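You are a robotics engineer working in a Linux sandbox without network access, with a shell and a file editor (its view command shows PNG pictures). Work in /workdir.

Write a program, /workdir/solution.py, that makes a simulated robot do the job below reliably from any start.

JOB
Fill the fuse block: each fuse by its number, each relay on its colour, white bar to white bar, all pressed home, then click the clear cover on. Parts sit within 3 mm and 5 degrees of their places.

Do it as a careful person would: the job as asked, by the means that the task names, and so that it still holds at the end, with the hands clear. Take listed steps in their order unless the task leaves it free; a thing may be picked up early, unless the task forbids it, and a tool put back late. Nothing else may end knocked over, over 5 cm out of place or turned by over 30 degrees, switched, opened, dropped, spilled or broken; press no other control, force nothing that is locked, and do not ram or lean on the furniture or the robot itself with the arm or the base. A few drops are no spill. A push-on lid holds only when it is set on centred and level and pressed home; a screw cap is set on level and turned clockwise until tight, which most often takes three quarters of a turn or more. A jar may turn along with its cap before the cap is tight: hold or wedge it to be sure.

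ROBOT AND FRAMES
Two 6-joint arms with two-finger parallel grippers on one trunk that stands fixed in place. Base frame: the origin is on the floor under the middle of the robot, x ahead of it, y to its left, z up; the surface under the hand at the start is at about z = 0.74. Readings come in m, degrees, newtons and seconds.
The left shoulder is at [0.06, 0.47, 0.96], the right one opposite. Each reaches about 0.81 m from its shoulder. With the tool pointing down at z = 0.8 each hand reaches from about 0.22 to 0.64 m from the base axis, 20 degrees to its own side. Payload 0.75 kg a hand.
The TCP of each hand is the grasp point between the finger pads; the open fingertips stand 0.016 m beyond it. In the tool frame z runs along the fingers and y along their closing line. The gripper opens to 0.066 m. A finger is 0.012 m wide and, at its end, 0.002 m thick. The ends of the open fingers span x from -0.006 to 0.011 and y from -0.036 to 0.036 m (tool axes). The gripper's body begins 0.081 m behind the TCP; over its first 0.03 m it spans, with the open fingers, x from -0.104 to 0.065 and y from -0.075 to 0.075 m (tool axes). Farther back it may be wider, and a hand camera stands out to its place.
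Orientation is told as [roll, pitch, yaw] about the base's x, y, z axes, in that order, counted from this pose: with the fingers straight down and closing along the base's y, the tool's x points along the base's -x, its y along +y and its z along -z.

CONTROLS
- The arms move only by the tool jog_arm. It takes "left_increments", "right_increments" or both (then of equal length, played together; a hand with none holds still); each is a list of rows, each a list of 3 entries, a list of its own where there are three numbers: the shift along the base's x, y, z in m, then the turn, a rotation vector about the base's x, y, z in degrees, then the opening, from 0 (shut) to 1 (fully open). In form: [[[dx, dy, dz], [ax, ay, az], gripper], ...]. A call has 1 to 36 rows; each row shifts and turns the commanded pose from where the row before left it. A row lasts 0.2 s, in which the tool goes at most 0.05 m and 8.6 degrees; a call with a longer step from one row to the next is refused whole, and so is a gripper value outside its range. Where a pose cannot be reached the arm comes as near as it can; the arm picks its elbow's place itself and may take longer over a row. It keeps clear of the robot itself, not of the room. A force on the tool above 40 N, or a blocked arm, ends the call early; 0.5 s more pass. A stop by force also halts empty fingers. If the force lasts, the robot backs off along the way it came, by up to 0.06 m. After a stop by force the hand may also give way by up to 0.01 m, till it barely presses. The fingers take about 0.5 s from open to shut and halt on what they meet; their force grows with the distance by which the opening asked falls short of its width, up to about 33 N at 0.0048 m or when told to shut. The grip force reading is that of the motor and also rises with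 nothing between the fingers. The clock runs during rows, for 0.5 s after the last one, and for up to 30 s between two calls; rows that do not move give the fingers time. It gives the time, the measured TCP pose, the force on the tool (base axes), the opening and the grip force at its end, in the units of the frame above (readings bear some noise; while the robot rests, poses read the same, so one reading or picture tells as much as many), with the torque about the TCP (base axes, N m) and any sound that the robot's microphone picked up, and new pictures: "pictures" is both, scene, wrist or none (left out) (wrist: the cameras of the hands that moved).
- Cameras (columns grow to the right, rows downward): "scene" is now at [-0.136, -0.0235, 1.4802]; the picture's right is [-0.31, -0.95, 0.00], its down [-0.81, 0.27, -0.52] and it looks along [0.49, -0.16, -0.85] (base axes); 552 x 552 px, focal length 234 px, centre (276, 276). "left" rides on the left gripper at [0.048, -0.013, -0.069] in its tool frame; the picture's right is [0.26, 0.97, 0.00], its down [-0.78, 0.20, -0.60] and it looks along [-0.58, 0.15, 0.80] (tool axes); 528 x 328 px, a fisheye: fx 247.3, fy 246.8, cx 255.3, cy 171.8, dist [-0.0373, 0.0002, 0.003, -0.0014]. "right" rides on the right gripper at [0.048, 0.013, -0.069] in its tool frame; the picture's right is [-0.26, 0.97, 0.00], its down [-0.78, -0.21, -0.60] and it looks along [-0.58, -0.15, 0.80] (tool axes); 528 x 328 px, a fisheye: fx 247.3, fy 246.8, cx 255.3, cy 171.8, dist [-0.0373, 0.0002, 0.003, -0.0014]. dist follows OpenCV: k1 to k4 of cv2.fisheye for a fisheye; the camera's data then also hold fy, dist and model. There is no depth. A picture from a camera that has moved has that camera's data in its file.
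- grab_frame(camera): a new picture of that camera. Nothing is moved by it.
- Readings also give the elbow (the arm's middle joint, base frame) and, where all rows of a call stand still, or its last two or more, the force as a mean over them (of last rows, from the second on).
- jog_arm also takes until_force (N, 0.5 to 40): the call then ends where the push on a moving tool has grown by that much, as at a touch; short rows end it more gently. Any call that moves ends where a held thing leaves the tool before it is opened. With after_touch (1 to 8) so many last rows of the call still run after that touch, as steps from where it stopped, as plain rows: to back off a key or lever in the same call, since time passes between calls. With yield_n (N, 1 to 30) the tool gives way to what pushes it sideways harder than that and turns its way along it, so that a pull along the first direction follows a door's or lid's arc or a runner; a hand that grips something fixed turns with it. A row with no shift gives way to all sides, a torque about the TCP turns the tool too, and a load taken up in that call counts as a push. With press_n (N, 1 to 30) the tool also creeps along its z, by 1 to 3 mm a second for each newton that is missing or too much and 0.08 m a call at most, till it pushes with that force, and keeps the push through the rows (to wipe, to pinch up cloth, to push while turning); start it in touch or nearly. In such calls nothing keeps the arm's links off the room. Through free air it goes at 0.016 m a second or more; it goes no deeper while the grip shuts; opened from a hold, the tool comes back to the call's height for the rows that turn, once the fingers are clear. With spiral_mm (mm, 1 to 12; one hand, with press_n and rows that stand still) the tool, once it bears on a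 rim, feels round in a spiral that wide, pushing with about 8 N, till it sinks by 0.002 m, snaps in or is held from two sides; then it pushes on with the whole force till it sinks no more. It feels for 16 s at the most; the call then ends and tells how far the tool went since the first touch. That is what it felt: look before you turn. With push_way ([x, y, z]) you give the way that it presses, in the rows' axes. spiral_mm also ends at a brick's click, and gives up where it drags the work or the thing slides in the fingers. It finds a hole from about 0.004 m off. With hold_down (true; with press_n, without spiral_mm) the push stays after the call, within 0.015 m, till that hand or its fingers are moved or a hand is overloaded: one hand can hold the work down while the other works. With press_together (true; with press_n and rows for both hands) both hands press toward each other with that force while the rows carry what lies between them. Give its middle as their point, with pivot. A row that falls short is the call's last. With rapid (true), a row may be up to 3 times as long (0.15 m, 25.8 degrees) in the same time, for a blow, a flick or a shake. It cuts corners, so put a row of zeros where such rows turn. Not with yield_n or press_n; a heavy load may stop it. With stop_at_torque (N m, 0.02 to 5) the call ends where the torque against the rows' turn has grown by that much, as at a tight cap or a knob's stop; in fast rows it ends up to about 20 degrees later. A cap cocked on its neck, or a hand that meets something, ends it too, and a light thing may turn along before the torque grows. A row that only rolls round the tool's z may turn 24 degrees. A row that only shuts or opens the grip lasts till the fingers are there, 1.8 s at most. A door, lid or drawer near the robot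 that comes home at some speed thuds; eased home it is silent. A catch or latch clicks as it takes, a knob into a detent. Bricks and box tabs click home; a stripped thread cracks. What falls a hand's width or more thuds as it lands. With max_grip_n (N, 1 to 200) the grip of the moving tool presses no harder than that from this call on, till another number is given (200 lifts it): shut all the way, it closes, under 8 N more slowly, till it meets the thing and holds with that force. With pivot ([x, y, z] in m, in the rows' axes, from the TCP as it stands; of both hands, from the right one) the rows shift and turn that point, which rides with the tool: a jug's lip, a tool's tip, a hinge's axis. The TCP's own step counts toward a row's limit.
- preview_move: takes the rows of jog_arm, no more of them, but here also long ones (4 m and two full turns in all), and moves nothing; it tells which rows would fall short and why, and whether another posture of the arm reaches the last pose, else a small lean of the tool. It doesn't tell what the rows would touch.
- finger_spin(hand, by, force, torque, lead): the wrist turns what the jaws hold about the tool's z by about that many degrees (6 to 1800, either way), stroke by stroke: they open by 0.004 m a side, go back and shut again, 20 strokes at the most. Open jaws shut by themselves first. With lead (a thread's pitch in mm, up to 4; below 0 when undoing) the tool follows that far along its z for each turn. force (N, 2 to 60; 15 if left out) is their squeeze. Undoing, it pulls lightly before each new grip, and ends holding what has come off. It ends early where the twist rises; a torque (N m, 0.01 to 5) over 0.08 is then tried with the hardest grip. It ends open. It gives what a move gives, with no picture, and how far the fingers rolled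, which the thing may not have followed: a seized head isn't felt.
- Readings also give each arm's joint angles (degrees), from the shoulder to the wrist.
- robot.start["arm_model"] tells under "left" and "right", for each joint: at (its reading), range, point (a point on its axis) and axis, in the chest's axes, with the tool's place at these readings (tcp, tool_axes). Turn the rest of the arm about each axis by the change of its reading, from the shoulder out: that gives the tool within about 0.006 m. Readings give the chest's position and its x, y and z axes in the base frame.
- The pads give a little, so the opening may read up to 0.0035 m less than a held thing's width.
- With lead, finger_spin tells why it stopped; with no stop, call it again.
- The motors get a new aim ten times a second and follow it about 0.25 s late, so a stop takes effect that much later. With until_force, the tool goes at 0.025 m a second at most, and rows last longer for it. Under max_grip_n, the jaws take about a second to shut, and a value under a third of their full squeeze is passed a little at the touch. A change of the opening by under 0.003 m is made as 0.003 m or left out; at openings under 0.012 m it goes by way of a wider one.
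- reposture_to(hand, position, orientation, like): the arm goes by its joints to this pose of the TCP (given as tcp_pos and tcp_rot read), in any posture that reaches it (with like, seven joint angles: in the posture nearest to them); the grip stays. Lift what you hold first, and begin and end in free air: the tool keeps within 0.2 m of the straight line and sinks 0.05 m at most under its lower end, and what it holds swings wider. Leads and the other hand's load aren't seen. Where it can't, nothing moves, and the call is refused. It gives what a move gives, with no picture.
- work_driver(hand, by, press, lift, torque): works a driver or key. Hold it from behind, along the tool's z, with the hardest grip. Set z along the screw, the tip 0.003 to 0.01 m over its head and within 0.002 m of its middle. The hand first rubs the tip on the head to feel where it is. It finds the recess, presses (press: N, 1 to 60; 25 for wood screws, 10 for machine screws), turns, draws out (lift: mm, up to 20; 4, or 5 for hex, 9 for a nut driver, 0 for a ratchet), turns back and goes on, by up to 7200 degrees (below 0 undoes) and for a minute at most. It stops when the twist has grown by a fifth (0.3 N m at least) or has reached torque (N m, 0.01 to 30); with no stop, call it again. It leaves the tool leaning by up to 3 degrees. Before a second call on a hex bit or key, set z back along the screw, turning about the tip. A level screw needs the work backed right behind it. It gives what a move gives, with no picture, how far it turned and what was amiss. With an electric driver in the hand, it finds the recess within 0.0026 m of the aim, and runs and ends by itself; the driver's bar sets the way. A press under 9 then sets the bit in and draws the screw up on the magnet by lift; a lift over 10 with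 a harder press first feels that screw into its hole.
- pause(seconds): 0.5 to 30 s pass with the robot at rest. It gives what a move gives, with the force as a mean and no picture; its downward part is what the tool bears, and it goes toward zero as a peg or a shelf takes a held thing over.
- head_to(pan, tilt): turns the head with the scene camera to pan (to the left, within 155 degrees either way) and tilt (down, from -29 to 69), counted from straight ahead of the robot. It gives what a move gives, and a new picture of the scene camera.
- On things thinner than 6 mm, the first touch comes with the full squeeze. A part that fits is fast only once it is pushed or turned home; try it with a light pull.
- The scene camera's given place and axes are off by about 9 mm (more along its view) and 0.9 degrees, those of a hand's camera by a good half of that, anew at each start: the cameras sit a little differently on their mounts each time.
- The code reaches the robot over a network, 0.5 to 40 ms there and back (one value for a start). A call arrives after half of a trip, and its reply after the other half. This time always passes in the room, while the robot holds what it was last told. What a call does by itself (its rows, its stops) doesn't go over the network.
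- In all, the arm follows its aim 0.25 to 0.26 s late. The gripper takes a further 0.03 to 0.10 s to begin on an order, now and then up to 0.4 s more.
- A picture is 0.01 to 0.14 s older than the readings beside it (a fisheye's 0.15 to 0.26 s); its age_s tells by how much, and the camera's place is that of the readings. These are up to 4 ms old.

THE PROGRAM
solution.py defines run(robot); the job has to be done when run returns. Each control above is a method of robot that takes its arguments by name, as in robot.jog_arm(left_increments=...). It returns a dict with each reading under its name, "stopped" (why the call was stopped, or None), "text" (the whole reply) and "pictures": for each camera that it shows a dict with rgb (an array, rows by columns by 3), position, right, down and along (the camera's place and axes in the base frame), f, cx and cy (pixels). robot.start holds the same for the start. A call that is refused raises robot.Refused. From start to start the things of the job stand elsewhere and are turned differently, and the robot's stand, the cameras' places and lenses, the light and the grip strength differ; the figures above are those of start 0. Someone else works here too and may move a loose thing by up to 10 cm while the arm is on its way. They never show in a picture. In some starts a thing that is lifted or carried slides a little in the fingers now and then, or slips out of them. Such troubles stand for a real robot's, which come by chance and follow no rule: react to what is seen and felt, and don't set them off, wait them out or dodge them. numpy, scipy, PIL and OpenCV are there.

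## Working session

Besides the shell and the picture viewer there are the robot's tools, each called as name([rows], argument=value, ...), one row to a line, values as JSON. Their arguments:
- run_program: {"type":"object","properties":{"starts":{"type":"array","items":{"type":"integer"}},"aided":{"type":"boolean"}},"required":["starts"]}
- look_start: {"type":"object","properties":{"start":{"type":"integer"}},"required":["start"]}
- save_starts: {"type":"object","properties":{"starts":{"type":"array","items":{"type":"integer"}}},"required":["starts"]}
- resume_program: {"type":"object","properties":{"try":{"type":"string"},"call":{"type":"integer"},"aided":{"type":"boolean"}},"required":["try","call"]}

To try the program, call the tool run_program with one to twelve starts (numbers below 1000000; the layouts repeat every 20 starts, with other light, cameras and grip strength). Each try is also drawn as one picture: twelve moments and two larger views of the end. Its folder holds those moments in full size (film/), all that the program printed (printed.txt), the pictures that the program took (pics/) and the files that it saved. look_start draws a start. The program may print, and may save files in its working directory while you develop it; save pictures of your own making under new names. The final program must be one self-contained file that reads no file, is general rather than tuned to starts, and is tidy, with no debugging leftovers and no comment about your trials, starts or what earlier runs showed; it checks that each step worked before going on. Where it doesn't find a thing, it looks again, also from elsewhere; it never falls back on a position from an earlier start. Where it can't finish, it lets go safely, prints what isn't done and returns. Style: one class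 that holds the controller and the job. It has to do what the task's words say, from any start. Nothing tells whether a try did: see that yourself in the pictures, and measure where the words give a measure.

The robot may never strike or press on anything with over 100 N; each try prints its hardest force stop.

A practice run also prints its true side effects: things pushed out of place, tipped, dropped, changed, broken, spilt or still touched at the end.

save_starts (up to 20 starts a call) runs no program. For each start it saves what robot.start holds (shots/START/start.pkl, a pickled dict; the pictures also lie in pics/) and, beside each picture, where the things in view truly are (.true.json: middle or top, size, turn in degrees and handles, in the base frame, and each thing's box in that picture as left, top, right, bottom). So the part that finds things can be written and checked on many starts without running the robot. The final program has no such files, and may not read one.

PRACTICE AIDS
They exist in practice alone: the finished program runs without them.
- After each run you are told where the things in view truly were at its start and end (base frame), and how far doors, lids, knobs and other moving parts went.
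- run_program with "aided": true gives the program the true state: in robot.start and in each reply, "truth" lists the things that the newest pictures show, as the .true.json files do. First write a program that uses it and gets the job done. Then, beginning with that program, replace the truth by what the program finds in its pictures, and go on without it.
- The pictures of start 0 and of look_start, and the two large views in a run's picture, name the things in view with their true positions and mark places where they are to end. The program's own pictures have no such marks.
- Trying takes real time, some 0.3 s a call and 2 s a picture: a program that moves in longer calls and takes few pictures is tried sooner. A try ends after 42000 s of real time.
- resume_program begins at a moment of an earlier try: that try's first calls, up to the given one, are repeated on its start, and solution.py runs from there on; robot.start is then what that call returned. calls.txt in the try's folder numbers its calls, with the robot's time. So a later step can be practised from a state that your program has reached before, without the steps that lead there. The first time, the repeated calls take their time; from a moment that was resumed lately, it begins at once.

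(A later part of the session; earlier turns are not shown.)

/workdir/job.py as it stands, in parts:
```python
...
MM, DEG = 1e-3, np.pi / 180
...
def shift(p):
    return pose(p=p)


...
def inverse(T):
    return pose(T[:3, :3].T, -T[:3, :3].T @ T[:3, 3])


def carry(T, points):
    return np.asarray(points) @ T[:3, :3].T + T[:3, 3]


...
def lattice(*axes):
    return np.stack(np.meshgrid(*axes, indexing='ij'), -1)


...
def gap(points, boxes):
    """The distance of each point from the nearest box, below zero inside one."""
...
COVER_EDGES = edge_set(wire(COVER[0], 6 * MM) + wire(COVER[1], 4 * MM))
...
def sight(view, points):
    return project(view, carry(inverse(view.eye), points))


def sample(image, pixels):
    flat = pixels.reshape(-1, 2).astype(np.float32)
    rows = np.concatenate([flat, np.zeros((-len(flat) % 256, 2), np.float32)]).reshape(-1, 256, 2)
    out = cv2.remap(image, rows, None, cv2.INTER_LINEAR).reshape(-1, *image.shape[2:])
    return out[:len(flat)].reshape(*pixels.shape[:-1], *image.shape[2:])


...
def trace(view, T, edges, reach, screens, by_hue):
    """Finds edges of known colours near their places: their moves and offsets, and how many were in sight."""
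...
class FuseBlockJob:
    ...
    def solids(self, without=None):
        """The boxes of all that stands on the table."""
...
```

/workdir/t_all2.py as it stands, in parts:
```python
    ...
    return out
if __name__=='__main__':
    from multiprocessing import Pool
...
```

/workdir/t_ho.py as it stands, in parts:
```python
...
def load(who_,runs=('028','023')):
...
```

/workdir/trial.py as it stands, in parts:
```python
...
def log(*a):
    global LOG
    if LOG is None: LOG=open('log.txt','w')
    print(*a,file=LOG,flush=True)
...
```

resume_program(try="runs/029_start141", call=534, aided=true)

```text
start 141: the program ran to its end; ended at 1624 s after 373 calls; force stops 0; side effects: fb cover is still touched; picture: runs/030_start141/film.png
truly, at the start (base frame, m): fuse block middle [0.285, -0.193, 0.769], turned -89.0 degrees; blue cube relay middle [0.323, 0.065, 0.772], turned -89.0 degrees; grey cube relay middle [0.325, -0.035, 0.772], turned -89.0 degrees; green cube relay middle [0.348, 0.177, 0.759], turned 120.0 degrees; brown cube relay middle [0.324, 0.015, 0.772], turned -179.0 degrees; thirty amp fuse middle [0.209, 0.175, 0.744], turned 93.0 degrees; twenty amp fuse middle [0.23, 0.025, 0.771], turned -89.0 degrees; fifty amp fuse middle [0.23, -0.006, 0.771], turned -89.0 degrees; sixty amp fuse middle [0.348, 0.265, 0.744], turned 17.0 degrees; twenty amp fuse middle [0.231, -0.037, 0.771], turned -89.0 degrees; forty amp fuse middle [0.23, 0.056, 0.771], turned -89.0 degrees; clear fuse cover middle [0.285, -0.43, 0.784], turned -89.0 degrees; sponge middle [0.465, 0.04, 0.756]; multimeter knob middle [0.491, -0.3, 0.776], turned to 0.0 degrees (shut 0.0, open 120.0); lithium cell middle [0.452, -0.2, 0.749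], turned -78.0 degrees; spliced wire with shrink sleeve middle [0.472, -0.075, 0.743], turned -76.0 degrees
truly, at the end (base frame, m): fuse block middle [0.285, -0.194, 0.769], turned -89.0 degrees; blue cube relay middle [0.314, -0.126, 0.793], turned -89.0 degrees; grey cube relay middle [0.314, -0.171, 0.794], turned -89.0 degrees; green cube relay middle [0.315, -0.216, 0.794], turned -89.0 degrees; brown cube relay middle [0.316, -0.261, 0.794], turned -89.0 degrees; thirty amp fuse middle [0.271, -0.119, 0.791], turned 91.0 degrees; twenty amp fuse middle [0.272, -0.149, 0.791], turned -89.0 degrees; fifty amp fuse middle [0.272, -0.179, 0.791], turned -89.0 degrees; sixty amp fuse middle [0.273, -0.209, 0.791], turned 91.0 degrees; twenty amp fuse middle [0.273, -0.239, 0.791], turned -89.0 degrees; forty amp fuse middle [0.274, -0.269, 0.791], turned -89.0 degrees; clear fuse cover middle [0.263, -0.358, 0.801], turned -37.0 degrees; blue work board middle [0.281, -0.194, 0.753], turned -89.0 degrees; lithium cell middle [0.452, -0.2, 0.749], turned -78.0 degrees; multimeter knob middle [0.491, -0.3, 0.776], turned to 0.0 degrees (shut 0.0, open 120.0); lithium cell middle [0.505, -0.168, 0.749], turned 8.0 degrees
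truly, parts that move: multimeter knob turns from 0 (shut) to 120 (open) degrees: 0 at the start, 0 to 0 on the way, 0 at the end
0 0.15 0 tilt 0 rel [205. -10.  13.  -0.   0.   0.] sc 0.54 [ 0.  -1.2 -0.2] [-0.   0.2  0.8]
1 0.3 0 tilt 19 rel [159.   3.  41.  -0.  19.   5.] sc 0.61 [-0.3 -1.3 -0.9] [0.9 1.3 0.6]
2 0.42 0 tilt 20 rel [135.  21.  46.  27.  16. 172.] sc 0.58 [ 0.4  1.4 -0.9] [ 0.2 -0.3  0.5]
3 0.55 0 tilt 15 rel [ 100.   14.   37.  -17.  -15. -173.] sc 0.59 [ 0.4  2.  -1.2] [-1.8 -0.7  1.2]
4 0.67 0 tilt 18 rel [ 76.   1.  42.  28.  -0. 177.] sc 0.58 [ 0.2  1.8 -0.9] [ 0.3 -1.3  1. ]
5 0.8 0 tilt 13 rel [  61.    0.   43.  -22.    0. -178.] sc 0.57 [ 0.2  1.8 -0.5] [0.2 0.8 0.7]
6 0.9 0 tilt 14 rel [  35.   -0.   50.  -22.   -0. -178.] sc 0.55 [-0.   2.5 -0.6] [-1.9  0.6  0.4]
7 0.5 25 tilt 37 rel [ 128.  -23.   38.  -20.   43. -137.] sc 0.61 [1.  0.5 0.3] [-0.  -0.2  0. ]
8 0.7 -30 tilt 28 rel [ 70. -29.  56.  22.  18. -23.] sc 0.58 [ 0.7 -1.2  0.4] [-0.7  1.1  0.3]
9 0.6 60 tilt 106 rel [175. -42.  11.  97.  47.  34.] sc 0.46 [-1.4  0.9  0.1] [ 0.9 -1.1 -4.6]
```

```bash
cd /workdir; ls runs/030_start141/drops | tr '\n' ' '; grep -c cover_astray job.py
cat > t_cv.py <<'E'
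import pickle,glob,trial,numpy as np,cv2,sys,time
from job import *
np.set_printoptions(suppress=True,precision=1,linewidth=160)
def edgels(views,frame,half,solids,cell=2*MM,c=.1):
    grid=carry(frame,lattice(*(np.arange(-h,h,cell) for h in half))).astype(np.float32)
    M,count=0,1
    for view in views:
        pixels=sight(view,grid); level=np.log(cv2.GaussianBlur(view.rgb.astype(np.float32),(0,0),.7).mean(-1)+15)
        g=np.stack(np.gradient(sample(level,pixels)),-1); clear=sample(cv2.erode(view.clear,np.ones((5,5))),pixels)
        g*=(clear/np.sqrt((g*g).sum(-1)+(c*.3)**2))[...,None]
        M,count=M+g[...,:,None]*g[...,None,:],count+clear
    M=M/count[...,None,None]
    tr=np.trace(M,axis1=-1,axis2=-2); use=tr>.35
    at,M,tr=grid[use],M[use],tr[use]; free=gap(at,solids)>4*MM
    at,M,tr=at[free],M[free],tr[free]
    w,v=np.linalg.eigh(M)
    return at,v[:,:,0]@frame[:3,:3].T,w
if __name__=='__main__':
    ims=[]
    for k in (0,2,7):
        s,views,cover,t=pickle.load(open(f'runs/030_start141/drops/{k}.pkl','rb')); t0=time.time()
        frame=s.place['board']@shift([.11,0,.066])
        at,d,w=edgels(views,frame,(.24,.14,.06),s.solids())
        sc=w.sum(1)-6*w[:,0]
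        P=carry(inverse(cover),at); E=COVER_EDGES
        from scipy.spatial import cKDTree
        dist,i=cKDTree(E.at).query(P); on=(dist<.004)&(np.abs((d@cover[:3,:3]*E.along[i]).sum(1))>.98)
        print(k,len(at),'%.1fs'%(time.time()-t0),[(th,(sc>th).sum(),(on&(sc>th)).sum()) for th in (.2,.3,.4,.5)])
        B=carry(inverse(frame),at); im=np.zeros((420+180,720,3),np.uint8)
        for j in np.argsort(sc)[-12000:]:
            col=np.abs(d[j]@frame[:3,:3])*255*min(1,sc[j]*1.8)
            cv2.circle(im,(int(360+B[j,0]*1500),int(210-B[j,1]*1500)),1,col.tolist(),-1); cv2.circle(im,(int(360+B[j,0]*1500),int(510-B[j,2]*1500)),1,col.tolist(),-1)
        ims.append(cv2.resize(im,(540,450),interpolation=cv2.INTER_AREA))
    cv2.imwrite('v/m.png',np.hstack(ims))
E
python3 t_cv.py
```

```text
0.pkl 1.pkl 2.pkl 3.pkl 4.pkl 5.pkl 6.pkl 7.pkl 8.pkl 9.pkl 2
0 1065536 6.4s [(0.2, np.int64(899818), np.int64(1879)), (0.3, np.int64(686455), np.int64(1840)), (0.4, np.int64(345114), np.int64(1723)), (0.5, np.int64(139992), np.int64(1481))]
2 1029206 6.1s [(0.2, np.int64(854986), np.int64(1972)), (0.3, np.int64(643741), np.int64(1890)), (0.4, np.int64(317811), np.int64(1697)), (0.5, np.int64(126579), np.int64(1493))]
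7 1035841 6.0s [(0.2, np.int64(846623), np.int64(1821)), (0.3, np.int64(625896), np.int64(1762)), (0.4, np.int64(302668), np.int64(1598)), (0.5, np.int64(117546), np.int64(1347))]
```

View /workdir/v/m.png

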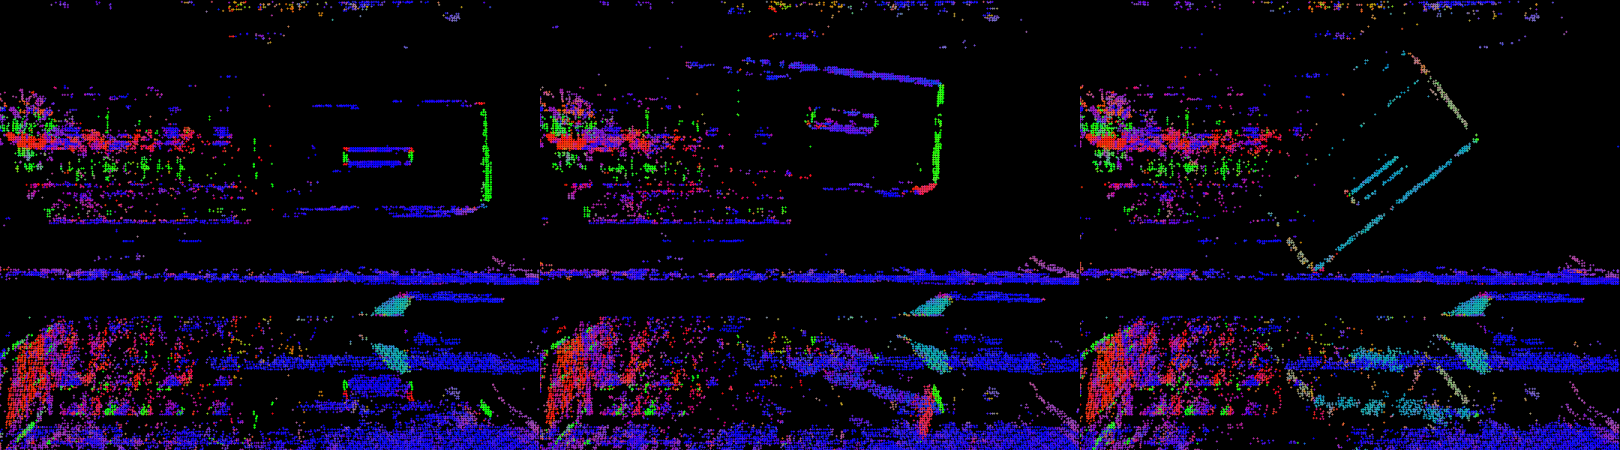

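```bash
cd /workdir && wc -l src/*.py && ls
```

```text
  216 src/1_geometry.py
   88 src/2_things.py
  243 src/3_vision.py
  249 src/4_parts.py
  391 src/5_control.py
  546 src/6_job.py
    4 src/7_end.py
 1737 total
__pycache__
alltruth.txt
an1.py
an2.py
an3.py
an4.py
arm.py
blk.py
build.sh
cl.py
core.py
crops.py
data.py
dev.py
e1.py
ed.py
ex.py
exp_drop.py
exp_guard.py
exp_ins1.py
fitarm.py
fitblk.py
fitboard.py
fitfing.py
geo.py
jl.py
jl2.py
jl3.py
jl4.py
job.py
job_v4.py
kin.py
lg.sh
mont.py
oor.py
parts.py
pics
plot.py
rackgeo.py
runs
see.py
shots
show.py
sm.py
solution.py
src
src_v1
src_v2
src_v3
src_v4
start0
stiff.py
sv.py
t_all.py
t_all2.py
t_bar.py
t_bar2.py
t_bas.py
t_base.py
t_blk.py
t_cal.py
t_ch.py
t_ch2.py
t_col.py
t_col2.py
t_cov.py
t_cov2.py
t_crop.py
t_cv.py
t_false.py
t_find.py
t_fit.py
t_guard.py
t_guard2.py
t_guard3.py
t_ho.py
t_ho2.py
t_ho3.py
t_lab.py
t_or.py
t_or2.py
t_pin.py
t_pl.py
t_plan.py
t_post.py
t_scanb.py
t_sh.py
t_show.py
t_sl.py
t_top.py
tr.py
trial.py
v
vc.py
```

```bash
cd /workdir && cat src/1_geometry.py src/2_things.py
```

```text
"""Fills the fuse block with its fuses and relays and clicks the cover on.

The hand cameras first calibrate both arms against the work board and the block. Upright parts are taken from above by
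the right hand. Lying parts are taken by the left hand and handed over, after being laid down anew where need be.
The right hand feels each part into its socket, presses it home and looks whether it sits.

Poses are 4 x 4 matrices in metres. A part's frame has its origin in the middle of its body and z away from its pins.
"""
from contextlib import suppress
from types import SimpleNamespace as Record

import cv2
import numpy as np
from scipy import ndimage
from scipy.spatial.transform import Rotation

MM, DEG = 1e-3, np.pi / 180
X, Y, Z = np.eye(3)


# ---------------------------------------------------------------------------------------------------------- geometry

def pose(R=np.eye(3), p=(0, 0, 0)):
    T = np.eye(4)
    T[:3, :3], T[:3, 3] = R, p
    return T


def shift(p):
    return pose(p=p)


def spin(v):
    return cv2.Rodrigues(np.asarray(v, float))[0]


def rotvec(R):
    return Rotation.from_matrix(R).as_rotvec()


def twist(v):
    return pose(spin(v[3:]), v[:3])


def untwist(T):
    return np.r_[T[:3, 3], rotvec(T[:3, :3])]


def inverse(T):
    return pose(T[:3, :3].T, -T[:3, :3].T @ T[:3, 3])


def carry(T, points):
    return np.asarray(points) @ T[:3, :3].T + T[:3, 3]


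def adjoint(T):
    R = T[:3, :3]
    return np.block([[R, np.cross(T[:3, 3], R.T).T], [np.zeros((3, 3)), R]])


def length(v):
    return np.sqrt((v * v).sum(-1))


def unit(v):
    return v / (length(v)[..., None] + 1e-12)


def angle(a, b):
    return np.arccos(np.clip(a @ b, -1, 1))


def squared_up(R):
    u, _, v = np.linalg.svd(R)
    return u @ v


def lattice(*axes):
    return np.stack(np.meshgrid(*axes, indexing='ij'), -1)


def box(low, high, frame=np.eye(4)):
    """A box between two corners, given in millimetres in a frame."""
    low, high = np.array(low) * MM, np.array(high) * MM
    return Record(pose=frame @ shift((low + high) / 2), half=np.abs(high - low) / 2)


def moved(T, boxes):
    return [Record(pose=T @ b.pose, half=b.half) for b in boxes]


def gap(points, boxes):
    """The distance of each point from the nearest box, below zero inside one."""
    nearest = np.ones(points.shape[:-1])
    for b in boxes:
        out = np.abs(carry(inverse(b.pose), points)) - b.half
        nearest = np.minimum(nearest, length(np.maximum(out, 0)) + np.minimum(out.max(-1), 0))
    return nearest


def behind(points, eye, half):
    """Whether a box about the origin stands between each point and the eye."""
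    a, b = (-half - points) / (eye - points + 1e-12), (half - points) / (eye - points + 1e-12)
    return np.maximum(np.minimum(a, b).max(-1), 0) < np.minimum(np.maximum(a, b).min(-1), 1)


def hidden(points, eye, boxes):
    out = np.zeros(points.shape[:-1], bool)
    for b in boxes:
        T = inverse(b.pose)
        out |= behind(carry(T, points), carry(T, eye), b.half - 1.5 * MM)
    return out


def edge_set(rows):
    """Points on edges, each with its direction, the normals of its two faces and the step of colour across it."""
    return Record(**dict(zip(('at', 'along', 'first', 'second', 'step'), map(np.array, zip(*rows)))))


def wire(b, spacing, step=(0, 0, 0)):
    """Rows for edge_set along the twelve edges of a box that is square to its frame."""
    rows = []
    for along, first, second in ((X, Y, Z), (Y, Z, X), (Z, X, Y)):
        count = max(2, round(2 * b.half @ along / spacing))
        rows += [(b.pose[:3, 3] + b.half * (i * first + j * second + t * along), along, i * first, j * second, step)
                 for i in (-1, 1) for j in (-1, 1) for t in (np.arange(count) + .5) / count * 1.8 - .9]
    return rows


def border(x, y, width, height, spacing, step, sides=(X, -X, Y, -Y), z=0):
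    """Rows for edge_set round a flat rectangle, given in millimetres."""
    rows, half = [], np.array([width, height, 0]) / 2
    for out in sides:
        along = np.cross(Z, out)
        count = max(1, int(2 * half @ np.abs(along) / spacing))
        rows += [(([x, y, z] + half * (out + t * along)) * MM, along, out, out, step)
                 for t in (np.arange(count) + .5) / count * 2 - 1]
    return rows


# ---------------------------------------------------------------------------------------------------------- the robot

SIDE = {'right': 1, 'left': -1}
OTHER = {'right': 'left', 'left': 'right'}
JOINT_POINTS = np.array([[0, 0, 0], [0, 0, 0], [.0595, 0, .3], [.0595, 0, .5], [.0595, 0, .6], [.0595, 0, .7]])
JOINT_RANGE = np.array([[-175, -104, 2, -175, -105, -175], [175, 70, 178, 175, 126, 175]]) * DEG
JOINT_STIFFNESS = np.array([240, 240, 240, 100, 100, 100])  # N m a radian
OPEN = .066
TIP = np.array([3.6, 0, 15.7]) * MM  # the middle between the fingertips, in the tool frame
DOWN = np.diag([-1., 1, -1])  # the tool's axes at roll, pitch and yaw zero
BASE_PLATE = box((-300, -700, 600), (168, 700, 820))
BASE_GUARD = box((-300, -700, 600), (183, 700, 842))  # the arms halt where their readings put them in here


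def shoulder(hand):
    return np.array([.0603, -.47 * SIDE[hand], .96])


def chain(hand, q):
    """The tool's pose at joint angles q, and the six joints' screws."""
    T, screws = shift(shoulder(hand)), []
    for axis, point, turn in zip((SIDE[hand] * Z, Y, Y, SIDE[hand] * Z, Y, SIDE[hand] * Z), JOINT_POINTS, q):
        (a, b, c), (x, y, z), R = T[:3, :3] @ axis, carry(T, point), spin(axis * turn)
        screws.append((y * c - z * b, z * a - x * c, x * b - y * a, a, b, c))
        T = T @ pose(R, point - R @ point)
    return T @ shift([.0595, 0, .7998]), np.array(screws).T


def forward(hand, q):
    return chain(hand, q)[0]


def joints(hand, T):
    """The joint angles, elbow up, that put the tool at T; None beyond the arm's length."""
    wrist = T[:3, 3] - .1998 * T[:3, 2] - shoulder(hand)
    span, upper, fore, side = length(wrist), np.hypot(.0595, .3), .3, SIDE[hand]
    if not .1 < span < upper + fore - .0003:
        return None
    yaw, slope = np.arctan2(wrist[1], wrist[0]), np.arctan2(length(wrist[:2]), wrist[2])
    first = slope - np.arccos((upper ** 2 + span ** 2 - fore ** 2) / (2 * upper * span)) - np.arctan2(.0595, .3)
    second = slope + np.arccos((fore ** 2 + span ** 2 - upper ** 2) / (2 * fore * span))
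    M = (spin(Z * yaw) @ spin(Y * second)).T @ T[:3, :3]
    return np.array([side * yaw, first, second - first, side * np.arctan2(M[1, 2], M[0, 2]), angle(M[2], Z),
                     side * np.arctan2(M[2, 1], -M[2, 0])])


def camera_mount(hand):
    s = SIDE[hand]
    axes = [[-.2565 * s, .9666, 0], [-.776, -.206 * s, -.597], [-.5765, -.153 * s, .8027]]
    return pose(squared_up(np.array(axes).T), [.0477, .0128 * s, -.069])


def finger_points(width, depths, across=2):
    """Points on both fingers at some depths from their tips (mm), in the tool frame."""
    return np.array([[[x, side * (width / 2 / MM + y), 15.7 - d] for d in depths for y in (.103 * d, 1.9 + .446 * d)
                      for x in np.linspace(-1.33 - .365 * d, 8.6 + .196 * d, across)] for side in (-1, 1)]) * MM


GRIPPER_BODY = np.vstack([lattice(*(np.linspace(a, b, 4) for a, b in zip(low, high))).reshape(-1, 3) * MM
                          for low, high in (((-35, -75, -111), (30, 75, -81)), ((35, -35, -100), (68, 35, -64)),
                                            ((-104, -40, -150), (-35, 40, -102)))])


def hand_points(width):
    fingers = finger_points(width, (0, 4, 8, 13, 18, 24, 32, 42, 52, 62, 72, 82), 3)
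    return np.vstack([*fingers, GRIPPER_BODY])


def gripping(approach, closing, tip):
    """The tool pose with its fingertips at a point."""
    R = np.c_[np.cross(closing, approach), closing, approach]
    return pose(R, tip - R @ TIP)


# --------------------------------------------------------------------------------------------------------- the things

# The board's frame lies in the middle of its top, x along it away from the racks, y toward the relay rack.
BOARD_LEVEL, BLOCK_HEIGHT, COVER_HEIGHT = .752, .034, .048
TABLE = box((-900, -125, -60), (360, 600, -12))
BOARD = box((-344.2, -98.9, -20), (344.2, 98.9, 0))
RACKS = [box((-328.1, -70.7, -5), (-141.3, -26, 13.5)), box((-333.4, 24.1, -5), (-132.8, 68.2, 13.5))]
BEYOND = box((-900, 150, -20), (400, 600, 105))  # the cluttered bench behind the board, best kept out of
BASIN_ABOUT, BASIN_RADIUS = np.array([-.407, .307, .091]), .143  # the rim of the scrap basin, the one tall thing there
BASIN_EDGES = edge_set([(BASIN_RADIUS * out, np.cross(Z, out), unit(out + Z), unit(out + Z), 0)
                        for turn in range(0, 360, 4) for out in [spin(Z * turn * DEG) @ X]])
RACK_PLACES = {'fuse': [(-156.5 - 31 * i, -48.4) for i in range(6)], 'relay': [(-158 - 50 * i, 46) for i in range(4)]}
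BLUE_ON_WOOD = np.array([-.75, .1, .65])
BOARD_EDGES = edge_set(border(0, 0, *BOARD.half[:2] * 2 / MM, 6, BLUE_ON_WOOD)
                       + wire(box((-328.1, -70.7, 0), (-141.3, -26, 13.5)), 5 * MM, -BLUE_ON_WOOD)
                       + wire(box((-333.4, 24.1, 0), (-132.8, 68.2, 13.5)), 5 * MM, -BLUE_ON_WOOD))

# The block's frame lies in the middle of its top, x along the rows, y from the fuses toward the relays.
BLOCK = [box((-110, -68, -34), (110, 54, -27)), box((-95, -47, -34), (95, 47, -12)), box((-90, -42, -34), (90, 42, 0))]
SOCKETS = [('fuse', -75 + 30 * i, -19) for i in range(6)] + [('relay', 45 * i - 67.5, 22.7) for i in range(4)]
LABELS, LABEL_LEVEL = [(x, -57.5, 26, 15.5) for kind, x, _ in SOCKETS if kind == 'fuse'], -25.8
MARKS = {'fuse': {'green': (60, 150, 70), 'yellow': (225, 190, 50), 'red': (205, 65, 60), 'blue': (65, 105, 195),
                  'orange': (235, 135, 65)},
         'relay': {'blue': (65, 105, 195), 'grey': (190, 185, 178), 'green': (60, 150, 70), 'brown': (165, 100, 62)}}
BLOCK_GREY, SLOT_BLACK, BAR_WHITE = (105, 103, 100), (25, 23, 22), (235, 235, 220)

# The cover's frame lies in the middle of its roof.
COVER = [box((-93.5, -45.5, -48), (93.5, 45.5, 0)), box((-30, -7, 0), (30, 7, 16))]
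COVER_SEAT = .034  # the roof's height over the block's top
COVER_EDGES = edge_set(wire(COVER[0], 6 * MM) + wire(COVER[1], 4 * MM))

PAINT = {'green': [(46, 118, 44), (56, 116, 64)], 'blue': [(42, 80, 138), (60, 82, 124)], 'yellow': [(205, 162, 34)],
         'red': [(205, 52, 34)], 'orange': [(205, 107, 32)], 'grey': [(212, 196, 172)], 'brown': [(156, 95, 56)],
         'brass': [(118, 79, 30)]}
GROUND = [(150, 106, 61)] * 7 + [(110, 72, 38)] + [(100, 113, 115)] * 4 + [(92, 88, 80)] * 2 + [(60, 52, 42)]


def part_shape(size, pins, pin_width, pin_length):
    """A part's body and its flat pins, each at (x, y) and wide along an axis; in millimetres."""
    half, rows = np.array(size) / 2, []
    for x, y, wide in pins:
        root, side = np.array([x, y, -half[2]]), wide * pin_width / 2
        rows += [((root + s * side - t * pin_length * Z) * MM, Z, s * wide, s * wide, 0)
                 for s in (-1, 1) for t in (.3, .55, .8)]
        rows += [((root + s * side - pin_length * Z) * MM, wide, -Z, -Z, 0) for s in (-.6, .6)]
    body, pin_edges = box(-half, half), edge_set(rows)
    spread = np.abs(pin_edges.at).max(0) / MM + [.5, .5, 0]
    return Record(half=body.half, pins=pins, pin_width=pin_width, pin_length=pin_length * MM, pin_edges=pin_edges,
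                  boxes=[body, box(-spread, [*spread[:2], -half[2]])], outline=edge_set(wire(body, 7 * MM)),
                  edges=edge_set(wire(body, 4.5 * MM)), points=np.vstack([CORNERS * body.half, pin_edges.at]))


SHAPE = {'fuse': part_shape((8.4, 29, 21.4), [(0, 8.12, Y), (0, -8.12, Y)], 8, 12.7),
         'relay': part_shape((27.8, 27.8, 25), [(0, 8.33, X), (8.6, 0, Y), (-8.6, 0, Y), (0, -7.89, Y)], 6.3, 12)}
QUARTER_TURNS = np.array([pose(spin(Z * turn * DEG)) for turn in range(0, 360, 90)])


def socket_marks(kind, x, y):
    """The coloured stripes or frame round a socket, as rectangles with the sides that show."""
    if kind == 'fuse':
        return [(x + s * 5.8, y, 2.36, 30.2, (X, -X, Y, -Y)) for s in (-1, 1)]
    return [(x + s * 17, y, 5.3, 29, (X, -X, -Y)) for s in (-1, 1)] + [(x, y + 17.1, 28.7, 4.9, (-Y,))]


def block_pattern(colours):
    """The rectangles on the block's top with their colours; marks whose colour is None are left out."""
    out = []
    for (kind, x, y), colour in zip(SOCKETS, colours):
        for dx, dy, wide in SHAPE[kind].pins:
            size = 2.3 + np.abs(wide[:2]) * (SHAPE[kind].pin_width - .6)
            out.append((x + dx, y + dy, *size, (X, -X, Y, -Y), SLOT_BLACK))
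        if kind == 'relay':
            out.append((x, y - 16.7, 23.6, 5, (X, -X, Y, -Y), BAR_WHITE))
        if colour is not None:
            out += [(*mark, colour) for mark in socket_marks(kind, x, y)]
    return out


def block_edges(colours):
    """The edges on the block's top, and those of the fuses' numbered labels on its foot."""
    rows = [row for *place, sides, colour in block_pattern(colours)
            for row in border(*place, 3.5, np.log(np.add(colour, 15) / np.add(BLOCK_GREY, 15)), sides)]
    for label, colour in zip(LABELS, colours):
        if colour is not None:
            rows += border(*label, 3.5, np.log(np.add(colour, 15) / np.add(BAR_WHITE, 15)), z=LABEL_LEVEL)
    return edge_set(rows)
```

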